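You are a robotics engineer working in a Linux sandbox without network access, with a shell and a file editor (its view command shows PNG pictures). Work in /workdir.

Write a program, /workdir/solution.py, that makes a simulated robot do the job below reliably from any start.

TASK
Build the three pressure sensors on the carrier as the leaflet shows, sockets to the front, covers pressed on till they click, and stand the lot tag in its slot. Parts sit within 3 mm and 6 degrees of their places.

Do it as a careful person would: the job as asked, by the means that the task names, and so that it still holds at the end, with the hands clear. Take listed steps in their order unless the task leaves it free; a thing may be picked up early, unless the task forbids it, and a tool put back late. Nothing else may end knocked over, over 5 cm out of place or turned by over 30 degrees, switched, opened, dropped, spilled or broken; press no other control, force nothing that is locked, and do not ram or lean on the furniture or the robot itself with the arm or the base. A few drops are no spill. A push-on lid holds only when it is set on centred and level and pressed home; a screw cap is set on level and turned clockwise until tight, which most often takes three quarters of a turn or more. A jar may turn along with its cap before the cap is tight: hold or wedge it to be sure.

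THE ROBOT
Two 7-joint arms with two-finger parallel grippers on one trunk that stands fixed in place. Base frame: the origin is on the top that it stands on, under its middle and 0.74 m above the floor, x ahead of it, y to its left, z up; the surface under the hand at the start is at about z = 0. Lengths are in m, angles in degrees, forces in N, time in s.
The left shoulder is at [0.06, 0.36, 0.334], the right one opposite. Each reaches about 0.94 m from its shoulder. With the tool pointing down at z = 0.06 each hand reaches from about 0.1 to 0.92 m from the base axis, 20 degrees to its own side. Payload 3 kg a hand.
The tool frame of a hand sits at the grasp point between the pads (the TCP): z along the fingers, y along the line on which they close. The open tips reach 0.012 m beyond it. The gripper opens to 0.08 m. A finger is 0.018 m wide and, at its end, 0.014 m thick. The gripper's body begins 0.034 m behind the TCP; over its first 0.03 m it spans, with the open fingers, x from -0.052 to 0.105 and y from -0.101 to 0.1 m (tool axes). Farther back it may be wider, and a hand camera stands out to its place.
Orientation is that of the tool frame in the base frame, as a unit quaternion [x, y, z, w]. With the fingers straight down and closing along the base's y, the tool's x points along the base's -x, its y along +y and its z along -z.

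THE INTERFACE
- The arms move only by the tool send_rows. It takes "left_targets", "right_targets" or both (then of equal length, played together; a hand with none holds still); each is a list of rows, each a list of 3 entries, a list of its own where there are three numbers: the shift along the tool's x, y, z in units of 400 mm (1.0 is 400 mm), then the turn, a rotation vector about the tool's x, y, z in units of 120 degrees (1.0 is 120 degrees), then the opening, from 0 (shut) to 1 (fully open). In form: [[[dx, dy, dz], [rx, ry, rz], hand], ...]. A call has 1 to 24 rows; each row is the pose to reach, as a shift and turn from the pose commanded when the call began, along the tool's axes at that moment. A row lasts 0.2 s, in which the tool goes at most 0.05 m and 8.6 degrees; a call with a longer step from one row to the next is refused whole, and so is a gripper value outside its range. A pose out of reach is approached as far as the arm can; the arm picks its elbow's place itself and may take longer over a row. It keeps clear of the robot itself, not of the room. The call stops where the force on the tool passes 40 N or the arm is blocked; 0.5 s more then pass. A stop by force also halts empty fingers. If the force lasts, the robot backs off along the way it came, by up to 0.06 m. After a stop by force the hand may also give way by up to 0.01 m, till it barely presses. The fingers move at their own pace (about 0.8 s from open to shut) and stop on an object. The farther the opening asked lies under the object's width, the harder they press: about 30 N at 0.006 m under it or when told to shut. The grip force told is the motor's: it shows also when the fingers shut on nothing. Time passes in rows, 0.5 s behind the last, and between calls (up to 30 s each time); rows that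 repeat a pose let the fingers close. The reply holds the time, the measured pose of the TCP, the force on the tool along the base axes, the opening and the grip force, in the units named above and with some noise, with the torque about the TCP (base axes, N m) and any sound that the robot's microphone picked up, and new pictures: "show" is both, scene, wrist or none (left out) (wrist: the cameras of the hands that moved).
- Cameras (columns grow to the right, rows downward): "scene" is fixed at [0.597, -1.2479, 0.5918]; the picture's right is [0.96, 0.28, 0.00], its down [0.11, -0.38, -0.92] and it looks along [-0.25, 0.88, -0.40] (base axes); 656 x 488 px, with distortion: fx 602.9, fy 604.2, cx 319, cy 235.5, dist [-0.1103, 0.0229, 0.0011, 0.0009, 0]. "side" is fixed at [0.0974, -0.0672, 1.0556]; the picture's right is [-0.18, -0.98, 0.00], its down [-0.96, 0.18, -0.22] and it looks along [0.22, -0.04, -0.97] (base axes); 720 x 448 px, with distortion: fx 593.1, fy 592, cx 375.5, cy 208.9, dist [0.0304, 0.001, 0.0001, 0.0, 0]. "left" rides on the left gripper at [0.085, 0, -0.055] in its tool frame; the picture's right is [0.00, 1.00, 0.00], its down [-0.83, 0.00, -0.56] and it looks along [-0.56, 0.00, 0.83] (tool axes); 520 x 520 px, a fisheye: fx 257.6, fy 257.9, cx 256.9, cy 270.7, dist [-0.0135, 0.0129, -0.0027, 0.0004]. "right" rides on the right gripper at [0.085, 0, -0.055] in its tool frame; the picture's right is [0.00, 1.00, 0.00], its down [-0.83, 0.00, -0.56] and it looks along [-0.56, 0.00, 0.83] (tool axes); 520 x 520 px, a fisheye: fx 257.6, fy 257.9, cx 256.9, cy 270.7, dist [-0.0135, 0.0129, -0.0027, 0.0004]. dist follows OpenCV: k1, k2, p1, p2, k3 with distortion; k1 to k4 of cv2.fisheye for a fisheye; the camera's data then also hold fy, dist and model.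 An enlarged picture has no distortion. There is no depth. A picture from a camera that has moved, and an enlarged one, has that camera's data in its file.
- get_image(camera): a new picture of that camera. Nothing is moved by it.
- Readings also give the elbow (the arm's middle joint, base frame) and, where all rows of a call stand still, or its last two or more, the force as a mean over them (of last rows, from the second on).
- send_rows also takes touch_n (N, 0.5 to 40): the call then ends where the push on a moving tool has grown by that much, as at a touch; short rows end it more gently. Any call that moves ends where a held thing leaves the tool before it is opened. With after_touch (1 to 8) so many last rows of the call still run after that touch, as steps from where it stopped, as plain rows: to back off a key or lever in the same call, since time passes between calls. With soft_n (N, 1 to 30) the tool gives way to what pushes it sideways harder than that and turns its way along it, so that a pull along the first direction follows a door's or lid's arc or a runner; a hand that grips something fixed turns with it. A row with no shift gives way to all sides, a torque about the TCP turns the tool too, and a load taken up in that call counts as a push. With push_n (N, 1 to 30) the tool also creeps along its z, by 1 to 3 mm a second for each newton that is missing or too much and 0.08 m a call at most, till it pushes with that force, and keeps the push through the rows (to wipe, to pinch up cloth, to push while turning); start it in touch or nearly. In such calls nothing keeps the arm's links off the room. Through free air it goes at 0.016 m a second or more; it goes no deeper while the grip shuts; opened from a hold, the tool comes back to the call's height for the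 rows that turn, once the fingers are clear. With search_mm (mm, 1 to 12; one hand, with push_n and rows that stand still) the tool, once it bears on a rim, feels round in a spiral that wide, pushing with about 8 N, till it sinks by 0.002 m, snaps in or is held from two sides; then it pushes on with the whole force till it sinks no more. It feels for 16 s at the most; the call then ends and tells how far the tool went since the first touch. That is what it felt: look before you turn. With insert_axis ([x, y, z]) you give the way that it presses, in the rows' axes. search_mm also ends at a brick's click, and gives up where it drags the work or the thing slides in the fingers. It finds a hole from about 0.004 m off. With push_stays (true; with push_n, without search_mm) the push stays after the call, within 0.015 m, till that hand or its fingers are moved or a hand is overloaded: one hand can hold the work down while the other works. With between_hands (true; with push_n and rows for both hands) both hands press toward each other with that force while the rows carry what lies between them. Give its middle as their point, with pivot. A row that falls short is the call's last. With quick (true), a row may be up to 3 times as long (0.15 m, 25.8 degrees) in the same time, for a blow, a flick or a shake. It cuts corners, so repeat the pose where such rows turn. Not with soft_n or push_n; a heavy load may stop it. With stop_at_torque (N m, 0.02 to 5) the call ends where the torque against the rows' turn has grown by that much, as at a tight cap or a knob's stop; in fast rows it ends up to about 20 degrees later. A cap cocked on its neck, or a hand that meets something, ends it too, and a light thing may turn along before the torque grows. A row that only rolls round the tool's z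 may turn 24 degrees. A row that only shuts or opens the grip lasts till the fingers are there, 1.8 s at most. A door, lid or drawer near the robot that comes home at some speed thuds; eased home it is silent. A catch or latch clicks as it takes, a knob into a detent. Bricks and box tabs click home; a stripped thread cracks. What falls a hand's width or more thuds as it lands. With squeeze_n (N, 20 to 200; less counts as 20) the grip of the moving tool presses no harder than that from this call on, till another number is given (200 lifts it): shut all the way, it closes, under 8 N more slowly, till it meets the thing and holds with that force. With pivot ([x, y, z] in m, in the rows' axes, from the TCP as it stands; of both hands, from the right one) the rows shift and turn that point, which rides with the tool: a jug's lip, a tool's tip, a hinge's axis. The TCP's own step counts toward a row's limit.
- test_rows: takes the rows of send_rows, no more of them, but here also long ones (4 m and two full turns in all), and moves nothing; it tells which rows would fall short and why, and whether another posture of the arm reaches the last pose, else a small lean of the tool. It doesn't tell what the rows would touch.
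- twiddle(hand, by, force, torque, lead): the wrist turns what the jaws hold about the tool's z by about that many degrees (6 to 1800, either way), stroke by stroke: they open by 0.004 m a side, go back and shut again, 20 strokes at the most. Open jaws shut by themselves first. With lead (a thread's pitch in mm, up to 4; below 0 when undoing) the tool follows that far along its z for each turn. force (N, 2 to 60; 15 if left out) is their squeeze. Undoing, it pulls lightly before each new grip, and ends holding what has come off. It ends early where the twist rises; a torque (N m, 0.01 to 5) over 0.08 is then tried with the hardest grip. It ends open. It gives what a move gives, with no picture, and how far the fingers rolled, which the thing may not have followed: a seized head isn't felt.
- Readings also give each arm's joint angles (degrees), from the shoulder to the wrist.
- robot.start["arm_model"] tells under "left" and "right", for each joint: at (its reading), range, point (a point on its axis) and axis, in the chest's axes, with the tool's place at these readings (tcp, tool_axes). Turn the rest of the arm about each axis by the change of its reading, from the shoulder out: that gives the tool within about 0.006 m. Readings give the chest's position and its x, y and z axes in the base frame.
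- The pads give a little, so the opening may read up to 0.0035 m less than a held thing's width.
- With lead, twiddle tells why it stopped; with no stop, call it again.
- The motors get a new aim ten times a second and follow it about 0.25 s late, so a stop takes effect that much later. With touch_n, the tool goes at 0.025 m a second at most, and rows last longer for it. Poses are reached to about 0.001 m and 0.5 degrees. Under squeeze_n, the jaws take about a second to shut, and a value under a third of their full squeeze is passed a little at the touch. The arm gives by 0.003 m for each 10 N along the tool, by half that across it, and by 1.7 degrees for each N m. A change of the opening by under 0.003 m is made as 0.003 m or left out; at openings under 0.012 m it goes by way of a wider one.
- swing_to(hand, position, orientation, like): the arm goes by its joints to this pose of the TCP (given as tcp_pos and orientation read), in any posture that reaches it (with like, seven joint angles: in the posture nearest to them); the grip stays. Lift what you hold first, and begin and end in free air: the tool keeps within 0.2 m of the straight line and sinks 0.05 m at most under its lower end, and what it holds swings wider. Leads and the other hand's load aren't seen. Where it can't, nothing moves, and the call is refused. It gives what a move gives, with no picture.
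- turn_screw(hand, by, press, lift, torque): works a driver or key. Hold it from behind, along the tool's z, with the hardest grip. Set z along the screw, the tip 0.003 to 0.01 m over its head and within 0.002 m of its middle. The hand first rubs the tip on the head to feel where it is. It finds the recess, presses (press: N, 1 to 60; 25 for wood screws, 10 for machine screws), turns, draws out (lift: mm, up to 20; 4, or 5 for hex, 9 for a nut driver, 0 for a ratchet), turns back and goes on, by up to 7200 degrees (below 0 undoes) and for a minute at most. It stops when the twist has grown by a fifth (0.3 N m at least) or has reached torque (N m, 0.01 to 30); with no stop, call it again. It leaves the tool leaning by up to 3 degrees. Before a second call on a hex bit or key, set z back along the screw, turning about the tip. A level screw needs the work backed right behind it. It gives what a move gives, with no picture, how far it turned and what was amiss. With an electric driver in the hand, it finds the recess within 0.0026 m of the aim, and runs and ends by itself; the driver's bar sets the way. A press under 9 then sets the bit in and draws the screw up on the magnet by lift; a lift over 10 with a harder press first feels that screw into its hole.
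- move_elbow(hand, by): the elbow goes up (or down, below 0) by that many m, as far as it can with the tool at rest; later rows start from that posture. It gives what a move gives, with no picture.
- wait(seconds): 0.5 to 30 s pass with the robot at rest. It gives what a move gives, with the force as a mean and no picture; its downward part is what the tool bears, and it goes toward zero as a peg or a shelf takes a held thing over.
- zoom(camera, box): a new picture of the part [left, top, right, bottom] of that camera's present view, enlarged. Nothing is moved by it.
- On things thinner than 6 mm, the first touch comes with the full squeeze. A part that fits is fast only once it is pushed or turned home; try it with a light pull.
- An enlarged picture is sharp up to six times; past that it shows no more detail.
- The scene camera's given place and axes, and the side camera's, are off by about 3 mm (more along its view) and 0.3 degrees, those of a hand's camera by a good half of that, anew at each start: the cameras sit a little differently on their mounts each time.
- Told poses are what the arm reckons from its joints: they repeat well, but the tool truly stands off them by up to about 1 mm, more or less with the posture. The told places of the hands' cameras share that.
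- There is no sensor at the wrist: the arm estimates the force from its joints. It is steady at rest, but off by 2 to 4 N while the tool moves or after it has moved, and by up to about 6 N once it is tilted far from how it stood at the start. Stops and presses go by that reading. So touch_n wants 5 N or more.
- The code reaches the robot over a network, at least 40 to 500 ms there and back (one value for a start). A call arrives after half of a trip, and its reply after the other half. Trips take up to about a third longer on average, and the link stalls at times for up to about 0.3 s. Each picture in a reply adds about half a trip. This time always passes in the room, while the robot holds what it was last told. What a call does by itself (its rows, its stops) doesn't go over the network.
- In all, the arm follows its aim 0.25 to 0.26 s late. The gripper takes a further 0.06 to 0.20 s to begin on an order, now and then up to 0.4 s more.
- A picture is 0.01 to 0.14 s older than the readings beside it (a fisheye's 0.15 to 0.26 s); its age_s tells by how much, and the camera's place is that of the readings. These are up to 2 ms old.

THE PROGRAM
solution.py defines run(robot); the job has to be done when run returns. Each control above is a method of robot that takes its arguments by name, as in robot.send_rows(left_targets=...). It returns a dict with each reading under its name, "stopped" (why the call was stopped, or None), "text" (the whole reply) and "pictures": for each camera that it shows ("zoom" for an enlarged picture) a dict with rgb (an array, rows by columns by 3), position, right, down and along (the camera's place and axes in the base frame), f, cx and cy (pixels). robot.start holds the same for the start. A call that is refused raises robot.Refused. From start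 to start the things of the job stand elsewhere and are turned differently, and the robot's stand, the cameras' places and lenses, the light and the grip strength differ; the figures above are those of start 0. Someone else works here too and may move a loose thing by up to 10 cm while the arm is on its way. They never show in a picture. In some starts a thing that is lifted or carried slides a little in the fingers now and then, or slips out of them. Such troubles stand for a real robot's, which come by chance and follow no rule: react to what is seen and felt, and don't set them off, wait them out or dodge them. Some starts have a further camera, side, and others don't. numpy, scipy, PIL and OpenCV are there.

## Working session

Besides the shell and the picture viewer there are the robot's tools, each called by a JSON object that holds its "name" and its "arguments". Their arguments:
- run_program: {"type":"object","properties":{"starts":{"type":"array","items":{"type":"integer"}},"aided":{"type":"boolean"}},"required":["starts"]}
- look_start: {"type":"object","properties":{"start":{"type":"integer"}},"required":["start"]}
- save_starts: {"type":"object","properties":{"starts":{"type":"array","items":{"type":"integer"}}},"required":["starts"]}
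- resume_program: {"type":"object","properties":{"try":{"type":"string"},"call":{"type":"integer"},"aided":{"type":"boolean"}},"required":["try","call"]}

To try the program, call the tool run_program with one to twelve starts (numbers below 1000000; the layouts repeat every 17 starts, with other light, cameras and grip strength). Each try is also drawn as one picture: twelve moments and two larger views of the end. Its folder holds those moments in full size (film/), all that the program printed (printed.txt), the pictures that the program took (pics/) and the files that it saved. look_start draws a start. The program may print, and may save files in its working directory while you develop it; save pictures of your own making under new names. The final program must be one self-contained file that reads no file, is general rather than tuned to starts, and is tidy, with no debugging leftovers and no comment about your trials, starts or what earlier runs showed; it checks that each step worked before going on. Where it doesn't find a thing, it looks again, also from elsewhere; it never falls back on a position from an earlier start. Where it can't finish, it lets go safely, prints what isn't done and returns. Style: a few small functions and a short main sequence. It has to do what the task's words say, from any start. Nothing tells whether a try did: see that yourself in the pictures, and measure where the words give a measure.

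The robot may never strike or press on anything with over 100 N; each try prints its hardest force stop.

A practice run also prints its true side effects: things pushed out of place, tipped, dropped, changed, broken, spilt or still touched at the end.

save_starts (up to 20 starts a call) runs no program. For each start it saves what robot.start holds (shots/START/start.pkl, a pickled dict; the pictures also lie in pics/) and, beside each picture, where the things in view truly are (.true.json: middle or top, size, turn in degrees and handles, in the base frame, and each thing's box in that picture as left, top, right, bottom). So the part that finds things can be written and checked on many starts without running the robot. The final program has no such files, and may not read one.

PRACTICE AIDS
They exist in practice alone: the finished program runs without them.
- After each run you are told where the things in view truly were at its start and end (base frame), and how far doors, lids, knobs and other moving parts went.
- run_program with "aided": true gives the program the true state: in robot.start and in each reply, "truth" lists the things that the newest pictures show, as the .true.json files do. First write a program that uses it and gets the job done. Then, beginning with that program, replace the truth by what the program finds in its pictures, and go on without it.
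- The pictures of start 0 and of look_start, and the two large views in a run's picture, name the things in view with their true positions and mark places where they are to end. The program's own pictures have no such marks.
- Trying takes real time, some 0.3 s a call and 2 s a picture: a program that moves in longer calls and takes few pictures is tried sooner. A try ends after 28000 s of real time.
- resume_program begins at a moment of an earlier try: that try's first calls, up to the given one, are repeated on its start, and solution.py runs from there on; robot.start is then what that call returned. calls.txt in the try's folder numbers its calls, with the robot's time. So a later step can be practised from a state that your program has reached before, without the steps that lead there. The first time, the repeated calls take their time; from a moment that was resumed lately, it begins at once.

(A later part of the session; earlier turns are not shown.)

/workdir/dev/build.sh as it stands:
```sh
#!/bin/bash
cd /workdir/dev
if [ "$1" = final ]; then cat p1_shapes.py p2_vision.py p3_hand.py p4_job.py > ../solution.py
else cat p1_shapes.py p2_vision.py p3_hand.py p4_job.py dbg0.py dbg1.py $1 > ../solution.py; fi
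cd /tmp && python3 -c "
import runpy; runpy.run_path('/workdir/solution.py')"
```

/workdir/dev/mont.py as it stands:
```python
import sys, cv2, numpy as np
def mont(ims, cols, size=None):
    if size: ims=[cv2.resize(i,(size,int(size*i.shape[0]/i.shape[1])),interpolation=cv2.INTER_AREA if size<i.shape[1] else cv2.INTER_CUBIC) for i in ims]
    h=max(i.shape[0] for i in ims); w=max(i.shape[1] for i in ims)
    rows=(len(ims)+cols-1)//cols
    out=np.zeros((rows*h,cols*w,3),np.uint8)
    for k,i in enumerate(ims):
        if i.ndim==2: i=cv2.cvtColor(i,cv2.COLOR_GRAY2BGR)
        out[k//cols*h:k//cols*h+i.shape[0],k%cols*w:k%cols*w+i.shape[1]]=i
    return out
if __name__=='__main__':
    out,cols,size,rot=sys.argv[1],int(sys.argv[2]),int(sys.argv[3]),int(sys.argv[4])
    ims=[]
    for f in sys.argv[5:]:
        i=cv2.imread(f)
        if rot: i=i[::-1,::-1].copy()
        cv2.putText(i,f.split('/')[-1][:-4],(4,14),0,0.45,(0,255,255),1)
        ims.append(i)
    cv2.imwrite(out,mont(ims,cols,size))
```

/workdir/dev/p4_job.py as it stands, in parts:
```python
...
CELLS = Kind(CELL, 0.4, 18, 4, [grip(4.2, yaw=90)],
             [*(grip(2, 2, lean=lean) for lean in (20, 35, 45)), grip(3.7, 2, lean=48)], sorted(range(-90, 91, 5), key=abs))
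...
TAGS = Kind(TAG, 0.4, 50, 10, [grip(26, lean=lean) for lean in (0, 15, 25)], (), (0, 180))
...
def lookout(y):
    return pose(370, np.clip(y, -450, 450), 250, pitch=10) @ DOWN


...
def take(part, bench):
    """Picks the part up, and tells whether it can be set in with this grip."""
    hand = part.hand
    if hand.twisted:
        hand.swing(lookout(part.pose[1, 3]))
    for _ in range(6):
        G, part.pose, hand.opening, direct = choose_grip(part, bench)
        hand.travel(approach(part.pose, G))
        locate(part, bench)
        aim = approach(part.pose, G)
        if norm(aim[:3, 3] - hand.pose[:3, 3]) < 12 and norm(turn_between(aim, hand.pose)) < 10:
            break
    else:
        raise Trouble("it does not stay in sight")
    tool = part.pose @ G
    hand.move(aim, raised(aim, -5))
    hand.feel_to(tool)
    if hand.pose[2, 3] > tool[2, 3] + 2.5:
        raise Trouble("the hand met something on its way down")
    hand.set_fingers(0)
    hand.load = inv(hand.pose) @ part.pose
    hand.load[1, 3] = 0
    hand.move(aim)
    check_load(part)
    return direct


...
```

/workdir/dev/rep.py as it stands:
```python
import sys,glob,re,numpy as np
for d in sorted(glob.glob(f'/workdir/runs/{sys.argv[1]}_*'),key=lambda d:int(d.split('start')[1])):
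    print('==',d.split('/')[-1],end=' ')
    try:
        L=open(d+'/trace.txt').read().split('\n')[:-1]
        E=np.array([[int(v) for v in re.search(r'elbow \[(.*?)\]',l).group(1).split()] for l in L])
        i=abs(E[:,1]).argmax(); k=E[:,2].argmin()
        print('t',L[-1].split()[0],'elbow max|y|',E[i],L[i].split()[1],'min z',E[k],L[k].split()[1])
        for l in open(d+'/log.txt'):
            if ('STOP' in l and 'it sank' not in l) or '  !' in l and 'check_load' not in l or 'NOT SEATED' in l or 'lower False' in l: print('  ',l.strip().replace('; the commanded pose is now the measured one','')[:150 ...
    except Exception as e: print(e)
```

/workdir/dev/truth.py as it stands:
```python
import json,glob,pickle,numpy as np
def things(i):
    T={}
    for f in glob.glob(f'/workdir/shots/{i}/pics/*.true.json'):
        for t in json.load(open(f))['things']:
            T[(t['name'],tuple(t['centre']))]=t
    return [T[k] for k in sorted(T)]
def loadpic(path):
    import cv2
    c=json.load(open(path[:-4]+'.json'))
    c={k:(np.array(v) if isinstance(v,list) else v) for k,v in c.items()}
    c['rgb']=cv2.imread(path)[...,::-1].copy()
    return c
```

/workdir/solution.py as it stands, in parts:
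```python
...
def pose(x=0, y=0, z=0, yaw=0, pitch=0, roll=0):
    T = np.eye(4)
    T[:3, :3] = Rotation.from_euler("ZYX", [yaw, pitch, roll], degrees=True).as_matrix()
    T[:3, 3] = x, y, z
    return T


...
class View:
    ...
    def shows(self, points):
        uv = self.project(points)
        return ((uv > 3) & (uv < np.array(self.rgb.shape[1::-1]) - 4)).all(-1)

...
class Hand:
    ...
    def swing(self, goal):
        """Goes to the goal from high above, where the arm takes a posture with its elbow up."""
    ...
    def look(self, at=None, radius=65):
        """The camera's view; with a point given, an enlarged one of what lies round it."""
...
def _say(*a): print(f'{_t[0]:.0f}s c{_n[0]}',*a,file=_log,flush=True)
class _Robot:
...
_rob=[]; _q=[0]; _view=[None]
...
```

{"name": "run_program", "arguments": {"starts": [2,3,5,7,8,10], "aided": true}}

```text
start 2: the program ran to its end; ended at 629 s after 407 calls; force stops 0; side effects: none; picture: runs/024_start2/film.png
truly, at the start (base frame, m): lot tag middle [0.341, -0.326, 0.027], turned -89.0 degrees; white sensor housing middle [0.211, 0.295, 0.014], turned -100.0 degrees; pressure cell middle [0.192, -0.258, 0.01], turned -89.0 degrees; red sensor board middle [0.275, -0.401, 0.02], turned -89.0 degrees; black sensor housing middle [0.212, 0.382, 0.014], turned -115.0 degrees; pressure cell middle [0.193, -0.328, 0.01], turned -89.0 degrees; green sensor board middle [0.273, -0.253, 0.02], turned -89.0 degrees; blue sensor housing middle [0.201, 0.206, 0.014], turned -116.0 degrees; pressure cell middle [0.194, -0.398, 0.01], turned -89.0 degrees; yellow sensor board middle [0.274, -0.327, 0.02], turned -89.0 degrees; white sensor cover middle [0.516, 0.383, 0.005], turned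 -94.0 degrees; black sensor cover middle [0.407, 0.154, 0.005], turned -82.0 degrees; blue sensor cover middle [0.4, 0.257, 0.005], turned -115.0 degrees; leaflet middle [0.588, 0.029, 0.133], turned -88.0 degrees; sensor parts holder middle [0.251, -0.327, 0.008], turned -89.0 degrees
truly, at the end (base frame, m): lot tag middle [0.285, -0.154, 0.029], turned 0.0 degrees; white sensor housing middle [0.278, 0.085, 0.022], turned -90.0 degrees; pressure cell middle [0.285, -0.004, 0.016], turned -124.0 degrees; red sensor board middle [0.286, 0.085, 0.028], turned -90.0 degrees; black sensor housing middle [0.278, -0.005, 0.022], turned -90.0 degrees; pressure cell middle [0.286, 0.085, 0.016], turned -113.0 degrees; green sensor board middle [0.284, -0.005, 0.028], turned -90.0 degrees; blue sensor housing middle [0.278, -0.095, 0.022], turned -90.0 degrees; pressure cell middle [0.286, -0.094, 0.016], turned -65.0 degrees; yellow sensor board middle [0.285, -0.095, 0.028], turned -90.0 degrees; white sensor cover middle [0.285, 0.085, 0.034], turned -90.0 degrees; black sensor cover middle [0.285, -0.005, 0.034], turned -90.0 degrees; blue sensor cover middle [0.285, -0.095, 0.034], turned -90.0 degrees; sensor parts holder middle [0.251, -0.327, 0.008], turned -89.0 degrees

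start 3: the program ran to its end; ended at 834 s after 504 calls; force stops 1, the hardest at 40 N; side effects: none; picture: runs/024_start3/film.png
truly, at the start (base frame, m): lot tag middle [0.386, -0.313, 0.027], turned -72.0 degrees; white sensor housing middle [0.173, 0.252, 0.014], turned -90.0 degrees; pressure cell middle [0.223, -0.293, 0.01], turned -72.0 degrees; red sensor board middle [0.345, -0.404, 0.02], turned -72.0 degrees; black sensor housing middle [0.26, 0.402, 0.014], turned -115.0 degrees; pressure cell middle [0.245, -0.36, 0.01], turned -72.0 degrees; green sensor board middle [0.299, -0.264, 0.02], turned -72.0 degrees; blue sensor housing middle [0.297, 0.223, 0.014], turned -81.0 degrees; pressure cell middle [0.267, -0.426, 0.01], turned -72.0 degrees; yellow sensor board middle [0.322, -0.334, 0.02], turned -72.0 degrees; white sensor cover middle [0.468, 0.39, 0.005], turned -93.0 degrees; black sensor cover middle [0.403, 0.184, 0.005], turned -90.0 degrees; blue sensor cover middle [0.483, 0.287, 0.005], turned -98.0 degrees; leaflet middle [0.558, 0.002, 0.133], turned -90.0 degrees; sensor parts holder middle [0.3, -0.341, 0.008], turned -72.0 degrees
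truly, at the end (base frame, m): lot tag middle [0.386, -0.313, 0.027], turned -72.0 degrees; white sensor housing middle [0.278, 0.086, 0.022], turned -90.0 degrees; pressure cell middle [0.285, -0.096, 0.016], turned -116.0 degrees; red sensor board middle [0.285, 0.086, 0.028], turned -90.0 degrees; black sensor housing middle [0.278, -0.005, 0.022], turned -90.0 degrees; pressure cell middle [0.284, 0.086, 0.016], turned -62.0 degrees; green sensor board middle [0.286, -0.004, 0.028], turned -90.0 degrees; blue sensor housing middle [0.278, -0.095, 0.022], turned -90.0 degrees; pressure cell middle [0.286, -0.005, 0.016], turned -73.0 degrees; yellow sensor board middle [0.403, -0.244, 0.011], turned -104.0 degrees; white sensor cover middle [0.468, 0.39, 0.005], turned -93.0 degrees; black sensor cover middle [0.404, 0.184, 0.005], turned -90.0 degrees; blue sensor cover middle [0.483, 0.287, 0.005], turned -98.0 degrees; sensor parts holder middle [0.3, -0.341, 0.008], turned -72.0 degrees; leaflet middle [0.561, 0.006, 0.133], turned -89.0 degrees
blue housing: it is not between the fingers
green board: stopped in row 8 (right hand): the held thing left the tool; the commanded pose is now the measured one
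green board: it is not between the fingers
yellow board: stopped in row 8 (right hand): the held thing left the tool; the commanded pose is now the measured one
yellow board: the hand met something on its way down
yellow board: the hand met something on its way down
yellow board: it does not stay in sight
yellow board: the hand met something on its way down
yellow board: the hand met something on its way down
the yellow board could not be put in
Not done: yellow board, white cover, black cover, blue cover, lot tag

start 5: the program ran to its end; ended at 552 s after 364 calls; force stops 0; side effects: none; picture: runs/024_start5/film.png
truly, at the start (base frame, m): lot tag middle [0.443, -0.402, 0.027], turned -70.0 degrees; white sensor housing middle [0.161, 0.21, 0.014], turned -103.0 degrees; pressure cell middle [0.28, -0.386, 0.01], turned -70.0 degrees; red sensor board middle [0.405, -0.494, 0.02], turned -70.0 degrees; black sensor housing middle [0.282, 0.274, 0.014], turned -127.0 degrees; pressure cell middle [0.304, -0.451, 0.01], turned -70.0 degrees; green sensor board middle [0.355, -0.354, 0.02], turned -70.0 degrees; blue sensor housing middle [0.152, 0.001, 0.014], turned -76.0 degrees; pressure cell middle [0.328, -0.517, 0.01], turned -70.0 degrees; yellow sensor board middle [0.38, -0.424, 0.02], turned -70.0 degrees; white sensor cover middle [0.496, 0.228, 0.005], turned -77.0 degrees; black sensor cover middle [0.324, 0.109, 0.005], turned -83.0 degrees; blue sensor cover middle [0.384, 0.185, 0.005], turned -89.0 degrees; leaflet middle [0.642, -0.091, 0.133], turned -89.0 degrees; sensor parts holder middle [0.359, -0.432, 0.008], turned -70.0 degrees
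truly, at the end (base frame, m): lot tag middle [0.285, -0.254, 0.029], turned 0.0 degrees; white sensor housing middle [0.278, -0.015, 0.022], turned -90.0 degrees; pressure cell middle [0.285, -0.015, 0.016], turned -72.0 degrees; red sensor board middle [0.286, -0.015, 0.028], turned -90.0 degrees; black sensor housing middle [0.278, -0.105, 0.022], turned -90.0 degrees; pressure cell middle [0.285, -0.195, 0.016], turned -71.0 degrees; green sensor board middle [0.285, -0.105, 0.028], turned -90.0 degrees; blue sensor housing middle [0.278, -0.195, 0.022], turned -90.0 degrees; pressure cell middle [0.285, -0.104, 0.016], turned -71.0 degrees; yellow sensor board middle [0.285, -0.194, 0.028], turned -90.0 degrees; white sensor cover middle [0.285, -0.015, 0.034], turned -90.0 degrees; black sensor cover middle [0.285, -0.105, 0.034], turned -90.0 degrees; blue sensor cover middle [0.285, -0.195, 0.034], turned -90.0 degrees; sensor parts holder middle [0.359, -0.431, 0.008], turned -70.0 degrees
black cover: it is not between the fingers

start 7: the program ran to its end; ended at 541 s after 363 calls; force stops 0; side effects: none; picture: runs/024_start7/film.png
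truly, at the start (base frame, m): lot tag middle [0.388, -0.307, 0.027], turned -112.0 degrees; white sensor housing middle [0.19, 0.405, 0.014], turned -102.0 degrees; pressure cell middle [0.276, -0.188, 0.01], turned -112.0 degrees; red sensor board middle [0.299, -0.351, 0.02], turned -112.0 degrees; black sensor housing middle [0.184, 0.53, 0.014], turned -81.0 degrees; pressure cell middle [0.251, -0.253, 0.01], turned -112.0 degrees; green sensor board middle [0.353, -0.214, 0.02], turned -112.0 degrees; blue sensor housing middle [0.276, 0.301, 0.014], turned -71.0 degrees; pressure cell middle [0.225, -0.318, 0.01], turned -112.0 degrees; yellow sensor board middle [0.326, -0.282, 0.02], turned -112.0 degrees; white sensor cover middle [0.322, 0.527, 0.005], turned -67.0 degrees; black sensor cover middle [0.38, 0.311, 0.005], turned -91.0 degrees; blue sensor cover middle [0.32, 0.434, 0.005], turned -96.0 degrees; leaflet middle [0.583, 0.201, 0.133], turned -94.0 degrees; sensor parts holder middle [0.305, -0.274, 0.008], turned -112.0 degrees
truly, at the end (base frame, m): lot tag middle [0.285, -0.054, 0.029], turned 0.0 degrees; white sensor housing middle [0.278, 0.185, 0.022], turned -90.0 degrees; pressure cell middle [0.285, 0.005, 0.016], turned -110.0 degrees; red sensor board middle [0.286, 0.184, 0.028], turned -90.0 degrees; black sensor housing middle [0.278, 0.095, 0.022], turned -90.0 degrees; pressure cell middle [0.285, 0.185, 0.016], turned -116.0 degrees; green sensor board middle [0.285, 0.095, 0.028], turned -90.0 degrees; blue sensor housing middle [0.278, 0.005, 0.022], turned -90.0 degrees; pressure cell middle [0.285, 0.095, 0.016], turned -121.0 degrees; yellow sensor board middle [0.285, 0.005, 0.028], turned -90.0 degrees; white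 sensor cover middle [0.285, 0.185, 0.034], turned -90.0 degrees; black sensor cover middle [0.285, 0.095, 0.034], turned -90.0 degrees; blue sensor cover middle [0.285, 0.005, 0.034], turned -90.0 degrees; sensor parts holder middle [0.304, -0.274, 0.008], turned -112.0 degrees; leaflet middle [0.583, 0.201, 0.133], turned -94.0 degrees

start 8: the program ran to its end; ended at 550 s after 381 calls; force stops 0; side effects: none; picture: runs/024_start8/film.png
truly, at the start (base frame, m): lot tag middle [0.427, -0.314, 0.027], turned -81.0 degrees; white sensor housing middle [0.261, 0.297, 0.014], turned -102.0 degrees; pressure cell middle [0.27, -0.268, 0.01], turned -81.0 degrees; red sensor board middle [0.372, -0.397, 0.02], turned -81.0 degrees; black sensor housing middle [0.206, 0.402, 0.014], turned -117.0 degrees; pressure cell middle [0.281, -0.337, 0.01], turned -81.0 degrees; green sensor board middle [0.349, -0.251, 0.02], turned -81.0 degrees; blue sensor housing middle [0.284, 0.192, 0.014], turned -94.0 degrees; pressure cell middle [0.292, -0.406, 0.01], turned -81.0 degrees; yellow sensor board middle [0.361, -0.324, 0.02], turned -81.0 degrees; white sensor cover middle [0.334, 0.435, 0.005], turned -71.0 degrees; black sensor cover middle [0.394, 0.205, 0.005], turned -78.0 degrees; blue sensor cover middle [0.431, 0.289, 0.005], turned -80.0 degrees; leaflet middle [0.605, 0.092, 0.133], turned -96.0 degrees; sensor parts holder middle [0.338, -0.328, 0.008], turned -81.0 degrees
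truly, at the end (base frame, m): lot tag middle [0.285, -0.154, 0.029], turned 0.0 degrees; white sensor housing middle [0.278, 0.085, 0.022], turned -90.0 degrees; pressure cell middle [0.285, -0.004, 0.016], turned -80.0 degrees; red sensor board middle [0.285, 0.084, 0.028], turned -90.0 degrees; black sensor housing middle [0.278, -0.004, 0.022], turned -90.0 degrees; pressure cell middle [0.285, -0.095, 0.016], turned -79.0 degrees; green sensor board middle [0.285, -0.004, 0.028], turned -90.0 degrees; blue sensor housing middle [0.278, -0.095, 0.022], turned -90.0 degrees; pressure cell middle [0.285, 0.085, 0.016], turned -77.0 degrees; yellow sensor board middle [0.285, -0.094, 0.028], turned -90.0 degrees; white sensor cover middle [0.285, 0.085, 0.034], turned -90.0 degrees; black sensor cover middle [0.285, -0.004, 0.034], turned -90.0 degrees; blue sensor cover middle [0.285, -0.095, 0.034], turned -90.0 degrees; sensor parts holder middle [0.338, -0.328, 0.008], turned -81.0 degrees

start 10: the program ran to its end; ended at 340 s after 244 calls; force stops 0; side effects: none; picture: runs/024_start10/film.png
truly, at the start (base frame, m): lot tag middle [0.372, -0.257, 0.027], turned -94.0 degrees; white sensor housing middle [0.199, 0.419, 0.014], turned -99.0 degrees; pressure cell middle [0.228, -0.177, 0.01], turned -94.0 degrees; red sensor board middle [0.3, -0.326, 0.02], turned -94.0 degrees; black sensor housing middle [0.184, 0.531, 0.014], turned -92.0 degrees; pressure cell middle [0.224, -0.247, 0.01], turned -94.0 degrees; green sensor board middle [0.309, -0.179, 0.02], turned -94.0 degrees; blue sensor housing middle [0.292, 0.329, 0.014], turned -122.0 degrees; pressure cell middle [0.219, -0.317, 0.01], turned -94.0 degrees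; yellow sensor board middle [0.305, -0.252, 0.02], turned -94.0 degrees; white sensor cover middle [0.305, 0.531, 0.005], turned -93.0 degrees; black sensor cover middle [0.428, 0.299, 0.005], turned -113.0 degrees; blue sensor cover middle [0.437, 0.403, 0.005], turned -83.0 degrees; leaflet middle [0.617, 0.125, 0.133], turned -89.0 degrees; sensor parts holder middle [0.282, -0.251, 0.008], turned -94.0 degrees
truly, at the end (base frame, m): lot tag middle [0.372, -0.257, 0.027], turned -94.0 degrees; white sensor housing middle [0.278, 0.185, 0.022], turned -90.0 degrees; pressure cell middle [0.228, -0.177, 0.01], turned -94.0 degrees; red sensor board middle [0.3, -0.326, 0.02], turned -94.0 degrees; black sensor housing middle [0.278, 0.095, 0.022], turned -90.0 degrees; pressure cell middle [0.224, -0.247, 0.01], turned -94.0 degrees; green sensor board middle [0.309, -0.179, 0.02], turned -94.0 degrees; blue sensor housing middle [0.278, 0.005, 0.022], turned -90.0 degrees; pressure cell middle [0.416, -0.012, 0.004], turned 15.0 degrees; yellow sensor board middle [0.305, -0.252, 0.02], turned -94.0 degrees; white sensor cover middle [0.305, 0.531, 0.005], turned -93.0 degrees; black sensor cover middle [0.428, 0.299, 0.005], turned -113.0 degrees; blue sensor cover middle [0.437, 0.403, 0.005], turned -83.0 degrees; leaflet middle [0.617, 0.125, 0.133], turned -89.0 degrees; sensor parts holder middle [0.282, -0.251, 0.008], turned -94.0 degrees
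cell of the white housing: stopped in row 14 (right hand): the held thing left the tool; the commanded pose is now the measured one
cell of the white housing: there is no way to grip it
cell of the white housing: there is no way to grip it
cell of the white housing: there is no way to grip it
cell of the white housing: there is no way to grip it
cell of the white housing: there is no way to grip it
the cell of the white housing could not be put in
Not done: cell of the white housing, cell of the black housing, cell of the blue housing, red board, green board, yellow board, white cover, black cover, blue cover, lot tag
```

```bash
cd /workdir; python3 dev/rep.py 024; grep -A28 "left the tool" runs/024_start10/log.txt | cut -c1-190 | head -24
```

```text
== 024_start2 t 629s elbow max|y| [ 191 -429  625] c34 min z [264 201 533] c89
== 024_start3 t 834s elbow max|y| [ 270 -449  568] c122 min z [ 321 -345  528] c191
   151s c83     send_rows STOP stopped in row 2 (left hand): the held thing left the tool
   151s c83   ! take it is not between the fingers
   446s c257     send_rows STOP stopped in row 8 (right hand): the held thing left the tool
   475s c275  lower False [ 0.2  0.4  2.8 -0.   0.4 -0.3] F [-0.7 -0.9  0. ] True
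   501s c291     send_rows STOP stopped in row 2 (right hand): the held thing left the tool
   501s c291   ! take it is not between the fingers
   577s c338     send_rows STOP stopped in row 8 (right hand): the held thing left the tool
   617s c363     send_rows STOP stopped in row 11 (right hand): the force on the tool passed its limit at 40 N (the readings are from after the stop)
   617s c363   ! take the hand met something on its way down
   642s c379   ! take the hand met something on its way down
   731s c438   ! take it does not stay in sight
   805s c485   ! take the hand met something on its way down
   830s c501   ! take the hand met something on its way down
== 024_start5 t 552s elbow max|y| [ 203 -437  617] c138 min z [301 265 532] c50
   434s c281   ! take it is not between the fingers
== 024_start7 t 541s elbow max|y| [207 455 608] c264 min z [ 306 -300  539] c146
== 024_start8 t 550s elbow max|y| [ 246 -448  587] c109 min z [279 241 545] c71
   194s c125  lower False [-0.8  1.1  5.  -0.2  0.4  0. ] F [0.5 0.8 1.2] True
   259s c173  lower False [-0.2  1.   6.2 -0.1  0.1  0.2] F [ 0.8 -2.   1.4] True
== 024_start10 t 340s elbow max|y| [172 469 620] c67 min z [ 285 -428  561] c113
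   186s c124     send_rows STOP stopped in row 14 (right hand): the held thing left the tool
   222s c152   ! choose_grip there is no way to grip it
   222s c152   ! take there is no way to grip it
   268s c189   ! choose_grip there is no way to grip it
   268s c189   ! take there is no way to grip it
   286s c203   ! choose_grip there is no way to grip it
   286s c203   ! take there is no way to grip it
   310s c222   ! choose_grip there is no way to grip it
   310s c222   ! take there is no way to grip it
   334s c241   ! choose_grip there is no way to grip it
   334s c241   ! take there is no way to grip it
186s c124     send_rows STOP stopped in row 14 (right hand): the held thing left the tool; the commanded pose is now the measured one
191s c129  find cell of the white housing [416.1 -11.6   0.   -0.1   0.   -0. ] 0.37 | est-true [0.1 0.4 0.5] yaw 105.0 tilt 180
199s c134  find cell of the white housing [ 318.7 -266.3    6.    -0.1   -0.    -0. ] 0.42 | est-true [ 94.7 -19.3   0.5] yaw -4.0 tilt 0
206s c139  find cell of the white housing [ 370.9 -281.4    6.    -0.1    0.    -0. ] 0.45 | est-true [146.9 -34.4   0.5] yaw -4.0 tilt 0
206s c140  grip cell of the white housing [ 0.   0.  16.2 90.  -0.   0. ] tool [ 370.9 -281.4   22.2   89.9    0.     0. ] 38
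211s c143  find cell of the white housing [307.1 -50.4   8.   -0.1   0.    0. ] 0.44 | est-true [-108.9  -38.4    8.5] yaw 105.0 tilt 180
211s c144  grip cell of the white housing [ 0.   0.  16.2 90.  -0.   0. ] tool [307.1 -50.4  24.2  54.9  -0.    0. ] 38
216s c147  find cell of the white housing [ 285.6 -158.7    6.   -35.1    0.    -0. ] 0.12 | est-true [57.6 18.3  0.5] yaw -4.0 tilt 0
222s c152  find cell of the white housing [597.7 211.8   6.  -35.1  -0.   -0. ] 0.46 | est-true [181.7 223.8   6.5] yaw 105.0 tilt 180
222s c152   ! choose_grip there is no way to grip it
222s c152   ! take there is no way to grip it
222s c152  took cell of the white housing w 38.1 None
229s c157  find cell of the white housing [414.  -13.3  -0.  -35.1  -0.    0. ] 0.41 | est-true [-2.  -1.3  0.5] yaw 105.0 tilt 180
235s c162  find cell of the white housing [412.9 -12.9  -0.  -35.1  -0.   -0. ] 0.45 | est-true [-3.1 -0.9  0.5] yaw 105.0 tilt 180
235s c163  grip cell of the white housing [ 0.   0.  16.2 90.  -0.   0. ] tool [412.9 -12.9  16.2  54.9   0.   -0. ] 38
240s c166  find cell of the white housing [415.4 -12.8  -0.  -35.1   0.   -0. ] 0.34 | est-true [-0.6 -0.8  0.5] yaw 105.0 tilt 180
247s c171  find cell of the white housing [416.5 -13.3  -0.  -35.2  -0.   -0. ] 0.46 | est-true [ 0.5 -1.3  0.5] yaw 105.0 tilt 180
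247s c172  grip cell of the white housing [ 0.   0.  16.2 90.  -0.   0. ] tool [416.5 -13.3  16.2  54.8   0.   -0. ] 38
251s c175  find cell of the white housing [414.9 -12.9  -0.  -35.2  -0.    0. ] 0.31 | est-true [-1.1 -0.9  0.5] yaw 105.0 tilt 180
258s c180  find cell of the white housing [414.2 -13.4  -0.  -35.1  -0.    0. ] 0.42 | est-true [-1.8 -1.4  0.5] yaw 105.0 tilt 180
258s c181  grip cell of the white housing [ 0.   0.  16.2 90.  -0.   0. ] tool [414.2 -13.4  16.2  54.9  -0.   -0. ] 38
262s c184  find cell of the white housing [415.3 -13.2  -0.  -35.1   0.    0. ] 0.37 | est-true [-0.7 -1.2  0.5] yaw 105.0 tilt 180
268s c189  find cell of the white housing [596.7 205.4   6.  -35.1  -0.   -0. ] 0.42 | est-true [180.7 217.4   6.5] yaw 105.0 tilt 180
268s c189   ! choose_grip there is no way to grip it
```

```bash
cd /workdir; awk '/grip yellow board/{f=1} f' runs/024_start3/log.txt | cut -c1-200 | head -50; ls runs/024_start3/d*find.png | tail -14 | tr '\n' ' '
```

```text
534s c315  grip yellow board [ 0.   0.  18.9  0.  20.   0. ] tool [ 325.4 -335.3   31.9   18.    20.    -0. ] 34
540s c318  find yellow board [ 322.8 -333.5   13.    18.4    0.     0. ] 0.65 | est-true [ 0.8  0.5 -0.2] yaw 18.0 tilt 0
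547s c322  took yellow board w 13.0 [  7.    0.  -18.4  -0.1 -20.3   0.4]
558s c327  lower True [ 0.7 -0.6 -0.4  0.  -0.   0. ] F [-1.  -0.2  0.8] True
560s c330  grip yellow board [ 0.   0.  16.5 90.  -0.   0. ] tool [ 484.7 -340.6   16.1   90.    -0.    -0. ] 34
567s c333  find yellow board [ 483.1 -339.8   -0.    -0.    -0.1   -0. ] 0.64 | est-true [ 0.1  0.2 -0.2] yaw 0.0 tilt 0
575s c337  took yellow board w 13.0 [ -0.    0.  -16.5 -89.9  -0.1   0.1]
577s c338     send_rows STOP stopped in row 8 (right hand): the held thing left the tool; the commanded pose is now the measured one
582s c343  find yellow board [ 403.5 -243.1    0.   -16.     0.    -0. ] 0.42 | est-true [ 0.5  0.9 -4.1] yaw -14.0 tilt 7
592s c348  find yellow board [ 404.3 -245.2    0.   -13.2    0.    -0. ] 0.57 | est-true [ 1.3 -1.2 -4.1] yaw -14.0 tilt 7
592s c349  grip yellow board [ 0.   0.  16.5 90.  -0.   0. ] tool [ 404.3 -245.2   16.5   76.8    0.     0. ] 34
598s c352  find yellow board [ 404.1 -241.1    0.   -16.8    0.    -0. ] 0.41 | est-true [ 1.1  2.9 -4.1] yaw -14.0 tilt 7
606s c357  find yellow board [ 404.5 -244.7    0.   -14.9    0.    -0. ] 0.57 | est-true [ 1.5 -0.7 -4.1] yaw -14.0 tilt 7
606s c358  grip yellow board [ 0.   0.  16.5 90.  -0.   0. ] tool [ 404.5 -244.7   16.5   75.1    0.     0. ] 34
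612s c361  find yellow board [ 403.9 -240.9    0.   -16.1    0.    -0. ] 0.43 | est-true [ 0.9  3.1 -4.1] yaw -14.0 tilt 7
617s c363     send_rows STOP stopped in row 11 (right hand): the force on the tool passed its limit at 40 N (the readings are from after the stop); the commanded pose is now the measured one
617s c363     extra ['stops so far: 1, the hardest at 40 N']
617s c363   ! take the hand met something on its way down
617s c363  took yellow board w 34.0 None
620s c365     extra ['stops so far: 1, the hardest at 40 N']
621s c366     extra ['stops so far: 1, the hardest at 40 N']
623s c368  find yellow board [ 404.3 -241.8   -0.   -18.2    0.1   -0. ] 0.38 | est-true [ 1.4  2.2 -4.2] yaw -14.0 tilt 7
626s c369     extra ['stops so far: 1, the hardest at 40 N']
630s c371     extra ['stops so far: 1, the hardest at 40 N']
631s c373  find yellow board [ 404.3 -244.5   -0.   -15.2    0.1   -0. ] 0.52 | est-true [ 1.3 -0.5 -4.2] yaw -14.0 tilt 7
631s c374  grip yellow board [ 0.   0.  16.5 90.  -0.   0. ] tool [ 404.3 -244.5   16.5   74.8    0.     0.1] 34
636s c375     extra ['stops so far: 1, the hardest at 40 N']
637s c377  find yellow board [ 404.  -240.7    0.   -16.4    0.    -0. ] 0.44 | est-true [ 1.   3.3 -4.1] yaw -14.0 tilt 7
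639s c378     extra ['stops so far: 1, the hardest at 40 N']
642s c379     extra ['stops so far: 1, the hardest at 40 N']
642s c379   ! take the hand met something on its way down
642s c379  took yellow board w 34.0 None
645s c381     extra ['stops so far: 1, the hardest at 40 N']
646s c382     extra ['stops so far: 1, the hardest at 40 N']
648s c384  find yellow board [ 404.4 -241.5    0.   -16.2    0.    -0. ] 0.42 | est-true [ 1.4  2.5 -4.1] yaw -14.0 tilt 7
648s c385  grip yellow board [ 0.   0.  16.5 90.  -0.   0. ] tool [ 404.4 -241.5   16.5   73.8    0.     0. ] 34
650s c386     extra ['stops so far: 1, the hardest at 40 N']
652s c388  find yellow board [ 404.  -241.3    0.   -17.7    0.1   -0. ] 0.39 | est-true [ 1.   2.7 -4.1] yaw -14.0 tilt 7
655s c389     extra ['stops so far: 1, the hardest at 40 N']
659s c391     extra ['stops so far: 1, the hardest at 40 N']
660s c393  find yellow board [ 404.5 -244.6    0.   -14.9    0.    -0. ] 0.55 | est-true [ 1.5 -0.6 -4.1] yaw -14.0 tilt 7
660s c394  grip yellow board [ 0.   0.  16.5 90.  -0.   0. ] tool [ 404.5 -244.6   16.5   75.1    0.     0. ] 34
665s c395     extra ['stops so far: 1, the hardest at 40 N']
666s c397  find yellow board [ 404.3 -241.2    0.   -18.6    0.    -0. ] 0.35 | est-true [ 1.3  2.8 -4.1] yaw -14.0 tilt 7
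669s c398     extra ['stops so far: 1, the hardest at 40 N']
674s c400     extra ['stops so far: 1, the hardest at 40 N']
675s c402  find yellow board [ 404.7 -244.4   -0.   -15.2    0.    -0. ] 0.55 | est-true [ 1.7 -0.4 -4.2] yaw -14.0 tilt 7
675s c403  grip yellow board [ 0.   0.  16.5 90.  -0.   0. ] tool [ 404.7 -244.4   16.5   74.8    0.     0. ] 34
679s c404     extra ['stops so far: 1, the hardest at 40 N']
680s c406  find yellow board [ 404.1 -241.2    0.   -17.8    0.    -0. ] 0.36 | est-true [ 1.1  2.8 -4.1] yaw -14.0 tilt 7
runs/024_start3/d438_find.png runs/024_start3/d443_find.png runs/024_start3/d447_find.png runs/024_start3/d452_find.png runs/024_start3/d456_find.png runs/024_start3/d461_find.png runs/024_start3/d465_find.png runs/024_start3/d470_find.png runs/024_start3/d474_find.png runs/024_start3/d479_find.png runs/024_start3/d483_find.png runs/024_start3/d490_find.png runs/024_start3/d495_find.png runs/024_start3/d499_find.png 
```

```bash
cd /workdir; grep -E " c12[2-5] " runs/024_start10/trace.txt | cut -c1-150;  grep -E " c(82|83|256|257|290|291|337|338) " runs/024_start3/trace.txt | cut -c1-150; grep -A1 "left the tool" runs/024_start3/log.txt | grep -v STOP | cut -c1-150; grep -B3 -A6 "! take" runs/024_start5/log.txt | cut -c1-150; ls runs/024_start10/pics | grep right.png | tr '\n' ' '; python3 dev/mont.py v/a.png 2 700 0 runs/024_start10/d129_find.png runs/024_start3/d343_find.png
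```

```text
182s c122 send r [ 390 -406   17   90    0    0] wr 332 elbow [ 231 -402  609] side -19 [-13  18  -2 162 -31  -1 -74] [-0. -0.  1.] 
183s c123 send r [ 390 -405   72   90    0    0] wr 333 elbow [ 157 -388  644] side -14 [-38   4  27 167  -9  10 -92] [-0. -2. -0.] 
186s c124 send r [396  24  72  90   0   0] wr 511 elbow [ 240 -264  589] side -72 [ 17  25  29 133 -28  27 -22] [-0. -2. -0.] STOP
149s c82 send l [327 227  24   8  15   0] wr 344 elbow [206 313 621] side 9 [ 10  14  15 163  16  17  17] [ 1. -0. -2.] 
151s c83 send l [331 228  80   9  15   0] wr 348 elbow [135 326 650] side -4 [  9   0  15 164  17  29  18] [ 2. -0. -1.] STOP
444s c256 send r [ 484 -323   72   91    0    0] wr 425 elbow [ 209 -347  624] side 0 [  4  13   0 151   0  17 -86] [-1. -1. -0.] 
446s c257 send r [ 396 -174   73   90    0    0] wr 384 elbow [ 176 -306  635] side -8 [ 20   8   8 158  -5  14 -57] [ 1. -1. -1.] STOP
500s c290 send r [ 497 -323   16   90    0    0] wr 440 elbow [ 266 -363  587] side -19 [ -3  24   5 146 -11  11 -77] [-0. -1.  0.] 
501s c291 send r [ 497 -323   73   90    0    0] wr 439 elbow [ 216 -362  621] side -16 [ -6  14   9 148  -8  18 -79] [ 0. -0. -1.] STOP
575s c337 send r [ 484 -340   73   90    0    0] wr 424 elbow [ 207 -358  625] side -5 [ -1  12   4 151  -3  16 -85] [ 1. -1. -0.] 
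577s c338 send r [ 394 -190   72   90    0    0] wr 376 elbow [ 175 -315  636] side -12 [ 14   8  11 160  -8  13 -57] [ 0. -1. -0.] STOP
151s c83   ! take it is not between the fingers
--
452s c262  find green board [ 398.5 -226.6    0.    -1.7    0.1   -0. ] 0.52 | est-true [ 0.5  1.4 -4.1] yaw 0.0 tilt 7
--
501s c291   ! take it is not between the fingers
--
582s c343  find yellow board [ 403.5 -243.1    0.   -16.     0.    -0. ] 0.42 | est-true [ 0.5  0.9 -4.1] yaw -14.0 tilt 7
419s c270  press True
425s c274  grip black cover [ 0.  0. 14.  0. -0.  0.] tool [325.1 108.3  14.    6.9   0.   -0. ] 74.6
428s c277  find black cover [325.5 108.6   0.    6.9   0.1  -0. ] 0.9 | est-true [ 1.5 -0.4  0. ] yaw 7.0 tilt 0
434s c281   ! take it is not between the fingers
434s c281  took black cover w 0.0 [  1.1   0.  -14.2   0.1  -0.1  -0.4]
439s c286  find black cover [256.3 137.4   0.1  18.5   0.    0. ] 0.76 | est-true [1.3 0.4 0.1] yaw 19.0 tilt 0
439s c287  grip black cover [15.   0.  15.9  0.  20.   0. ] tool [270.5 142.1  15.9  18.6  20.    0. ] 74.6
442s c290  find black cover [256.2 137.4   0.1  18.6   0.    0. ] 0.87 | est-true [1.2 0.4 0.1] yaw 19.0 tilt 0
450s c294  took black cover w 53.8 [ -8.9   0.  -20.   -0.1 -20.3   0.2]
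454s c297  load [ -8.5   0.1 -19.5  -0.2 -20.1   0.3] 0.88 w 53.8 | est-true [ 1.8 -0.   0.2] yaw 0.0 tilt 0
000_right.png 005_right.png 036_right.png 040_right.png 125_right.png 142_right.png 154_right.png 160_right.png 165_right.png 170_right.png 174_right.png 180_right.png 185_right.png 191_right.png 195_right.png 201_right.png 205_right.png 210_right.png 215_right.png 220_right.png 226_right.png 230_right.png 235_right.png 241_right.png 246_right.png 250_right.png 256_right.png 261_right.png 267_right.png 271_right.png 276_right.png 
```

View /workdir/v/a.png

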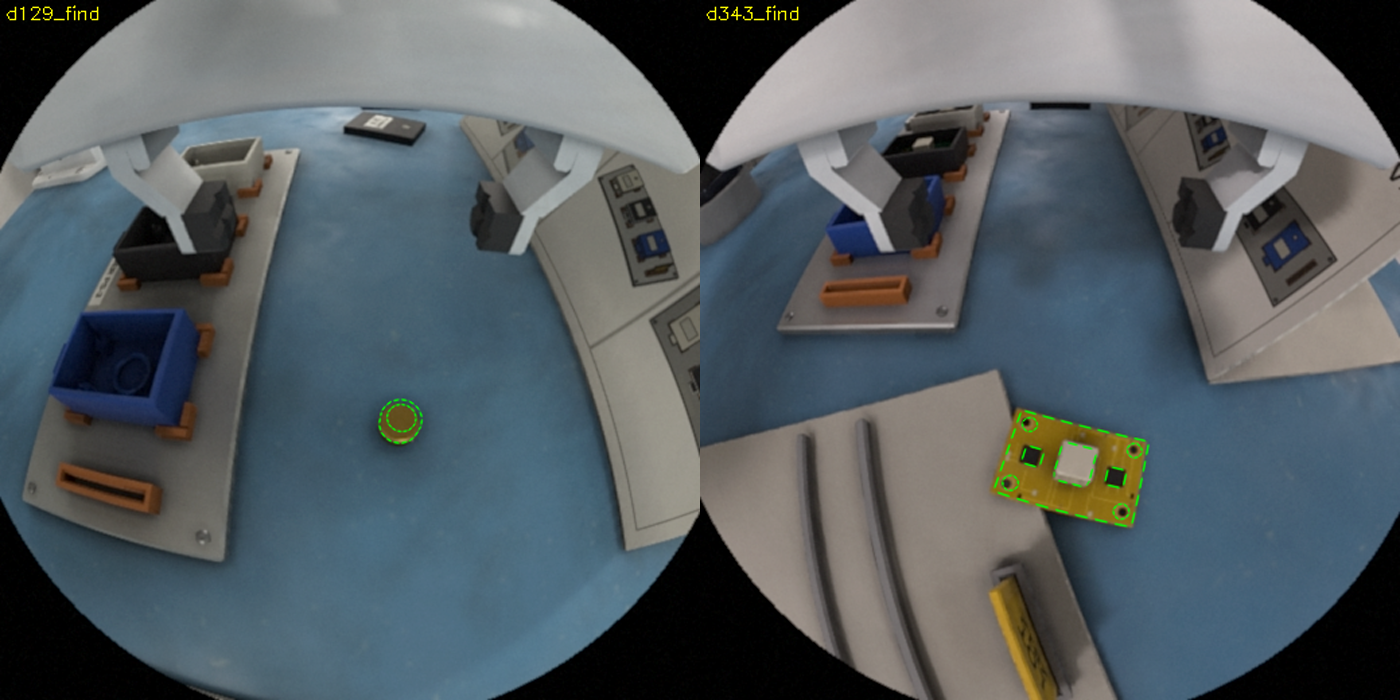

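```bash
cd /workdir; python3 - <<'E'
import sys; sys.path.insert(0,'/workdir/dev')
from truth import *
seen=set()
for t in things(0):
    k=t['name'].split()[-1]
    if k not in seen: seen.add(k); print(t)
E
ls runs/024_start8/*.png | tail -4; ls runs/024_start8/pics | tail -12 | tr '\n' ' '; grep -n "lot tag" runs/024_start8/log.txt | cut -c1-170; python3 dev/mont.py v/a.png 3 520 0 $(ls runs/024_start8/d*.png | tail -3)
```

```text
{'name': 'black sensor cover', 'centre': [0.306, 0.088, 0.005], 'size': [0.055, 0.075, 0.01], 'yaw': -89.0, 'tilt': 0, 'foot_top_z': [0.0, 0.01], 'box': [318, -17, 376, 17]}
{'name': 'black sensor housing', 'centre': [0.161, 0.237, 0.014], 'size': [0.048, 0.082, 0.028], 'yaw': -118.0, 'tilt': 0, 'foot_top_z': [0.0, 0.028]}
{'name': 'green sensor board', 'centre': [0.409, -0.33, 0.02], 'size': [0.039, 0.059, 0.014], 'yaw': -89.0, 'tilt': 0, 'foot_top_z': [0.013, 0.027], 'box': [48, 45, 101, 99]}
{'name': 'leaflet', 'centre': [0.638, -0.168, 0.133], 'size': [0.42, 0.193, 0.265], 'yaw': -89.0, 'tilt': 0, 'foot_top_z': [0.0, 0.265], 'box': [-7, 125, 357, 342]}
{'name': 'lot tag', 'centre': [0.478, -0.402, 0.027], 'size': [0.05, 0.003, 0.042], 'yaw': -89.0, 'tilt': 0, 'foot_top_z': [0.006, 0.048], 'box': [25, 112, 59, 131]}
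{'name': 'pressure cell', 'centre': [0.329, -0.336, 0.01], 'size': [0.018, 0.018, 0.009], 'yaw': -89.0, 'tilt': 0, 'foot_top_z': [0.006, 0.015], 'box': [61, 20, 84, 41]}
{'name': 'sensor parts holder', 'centre': [0.388, -0.404, 0.008], 'size': [0.23, 0.22, 0.016], 'yaw': -89.0, 'tilt': 0, 'foot_top_z': [0.0, 0.016], 'box': [-23, -9, 151, 166]}
runs/024_start8/d371_host.png
runs/024_start8/d378_host.png
runs/024_start8/d378_seat.png
runs/024_start8/film.png
376_left.json 376_left.png 384_zoom.json 384_zoom.png 391_zoom.json 391_zoom.png 407_right.json 407_right.png 414_zoom.json 414_zoom.png 421_zoom.json 421_zoom.png 21:16s c15  find lot tag [ 423.5 -316.5    6.     8.2    0.    -0. ] 0.57 | est-true [-3.5 -2.5  0. ] yaw 9.0 tilt 0
22:16s c15  find lot tag [ 421.7 -309.9    6.    14.9    0.     0. ] 0.59 | est-true [-5.3  4.1  0. ] yaw 9.0 tilt 0
157:518s c361  grip lot tag [ 0.   0.  39.9  0.  15.   0. ] tool [ 421.7 -309.9   45.9   14.9   15.     0. ] 70
158:523s c364  find lot tag [ 426.2 -312.4    6.     8.9    0.    -0. ] 0.61 | est-true [-0.7  1.6 -0. ] yaw 9.0 tilt 0
159:530s c368  took lot tag w 49.4 [  9.9   0.  -38.9   0.2 -15.2   0.3]
164:544s c378  SEATED lot tag [-0.3  0.2  0.5 -0.3  0.4  0.1] 0.99 | est-true [-1.   1.3  0.7] yaw 90.0 tilt 0
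```

View /workdir/v/a.png

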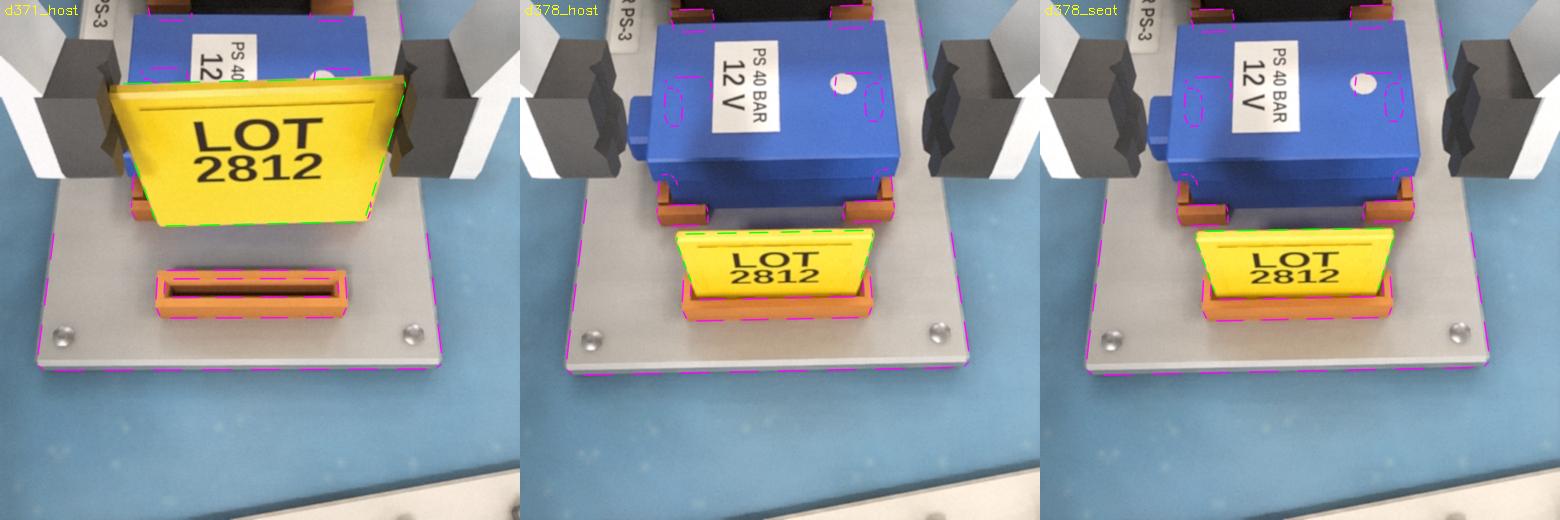

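```bash
cd /workdir/dev; cat > drop.py <<'E'


# ======== practice: let parts fall on the way, to exercise the recovery
import pickle
_rng=np.random.default_rng(); _drop={'left':None,'part':None,'seen':set(),'bench':None}
DROP_P=globals().get('DROP_P',1.0)
_take0=take
def take(part,bench,*a):
    _drop.update(part=part,bench=bench,left=None)
    if part.name not in _drop['seen'] and _rng.random()<(DROP_P if part.kind is not TAGS else 1):
        _drop['left']=0 if _rng.random()<.2 else int(_rng.integers(1,15))
    _drop['seen'].add(part.name)
    return _take0(part,bench,*a)
_ga=_Robot.__getattr__
def _ga2(s,k):
    f=_ga(s,k)
    if k!='send_rows': return f
    def g(**kw):
        key=[q for q in kw if q.endswith('targets')][0]; p=_drop['part']; rows=kw[key]
        if _drop['left'] is None or p.hand.load is None or rows[0][2]>0: return f(**kw)
        n=_drop['left']
        if 'touch_n' in kw: n=0; rows=[[[0,0,0],[0,0,0],0]]*3; kw={}
        if n>=len(rows): _drop['left']-=len(rows); return f(**kw)
        rows=[[a,b,(p.kind.width+8)/80 if i>=n else 0] for i,(a,b,c) in enumerate(rows[:n+3])]
        _drop['left']=None; r=f(**{**kw,key:rows}); r['stopped']='let fall in practice'; _drop['fell']=p
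        _say('    FELL',p.name,np.round(1000*np.array(r[p.hand.side+'_tcp_pos'])))
        return r
    return g
_Robot.__getattr__=_ga2
def _entry(part,at):
    k='cell' if part.kind is CELLS else part.name.split()[-1]
    c=[t for t in _rob[0].truth if t['name'].endswith(k) and (k in('cell','tag') or t['name'].startswith(part.paint))]
    if k=='cell': c=[t for t in c if all(norm(np.array(t['centre'][:2])*1000-o.pose[:2,3])>8 for o in _drop['bench'].parts if o.kind is CELLS and o is not part and o.pose is not None)]
    return min(c,key=lambda t:norm(np.array(t['centre'])*1000-at),default=None)
_empty0=empty_hand
def empty_hand(part,bench):
    _empty0(part,bench)
    if _drop.pop('fell',None) is part:
        h=part.hand; at=h.pose[:3,3]; recs=[]
        for i in range(2):
            if i: h.swing(lookout(at[1]))
            wide=h.look(); t=_entry(part,at)
            if t and (i or wide.shows(np.array(t['centre'])*1000)):
                z=h.look(np.array(t['centre'])*1000); recs.append(dict(wide=wide.camera,zoom=z.camera,tool=h.pose,width=h.width,err=h.camera_error))
                if not GATHER: break
        _say('    LANDED',part.name,t and (np.round(np.array(t['centre'])*1000),t['yaw'],'tilt',t['tilt'],t['foot_top_z']))
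        if t: pickle.dump(dict(name=part.name,truth=t,views=recs,bench={o.name:(o.pose,o.done) for o in (bench.carrier,bench.leaflet,*bench.parts)}),open(f'drop{_n[0]:04}.pkl','wb'))
        _drop['tilt']=t['tilt'] if t else 999
        if GATHER and _drop['tilt']>20: raise _Skip()
class _Skip(Exception): pass
GATHER=True
_mount0=mount
def mount(part,bench):
    if not (part.host is bench.carrier or part.host.done): return
    try: _mount0(part,bench)
    except _Skip: part.pose=None
    except Trouble as e: _say('  ! GAVE UP',e)
E
sed -i 's/for attempt in range(6):\n        try/X/' p4_job.py; ./build.sh drop.py; sed -i '/^def mount(part, bench):/{n;s/range(6)/range(3)/}' ../solution.py; grep -A1 "^def mount" ../solution.py
```

```text
def mount(part, bench):
    for attempt in range(3):
--
def mount(part,bench):
    if not (part.host is bench.carrier or part.host.done): return
```

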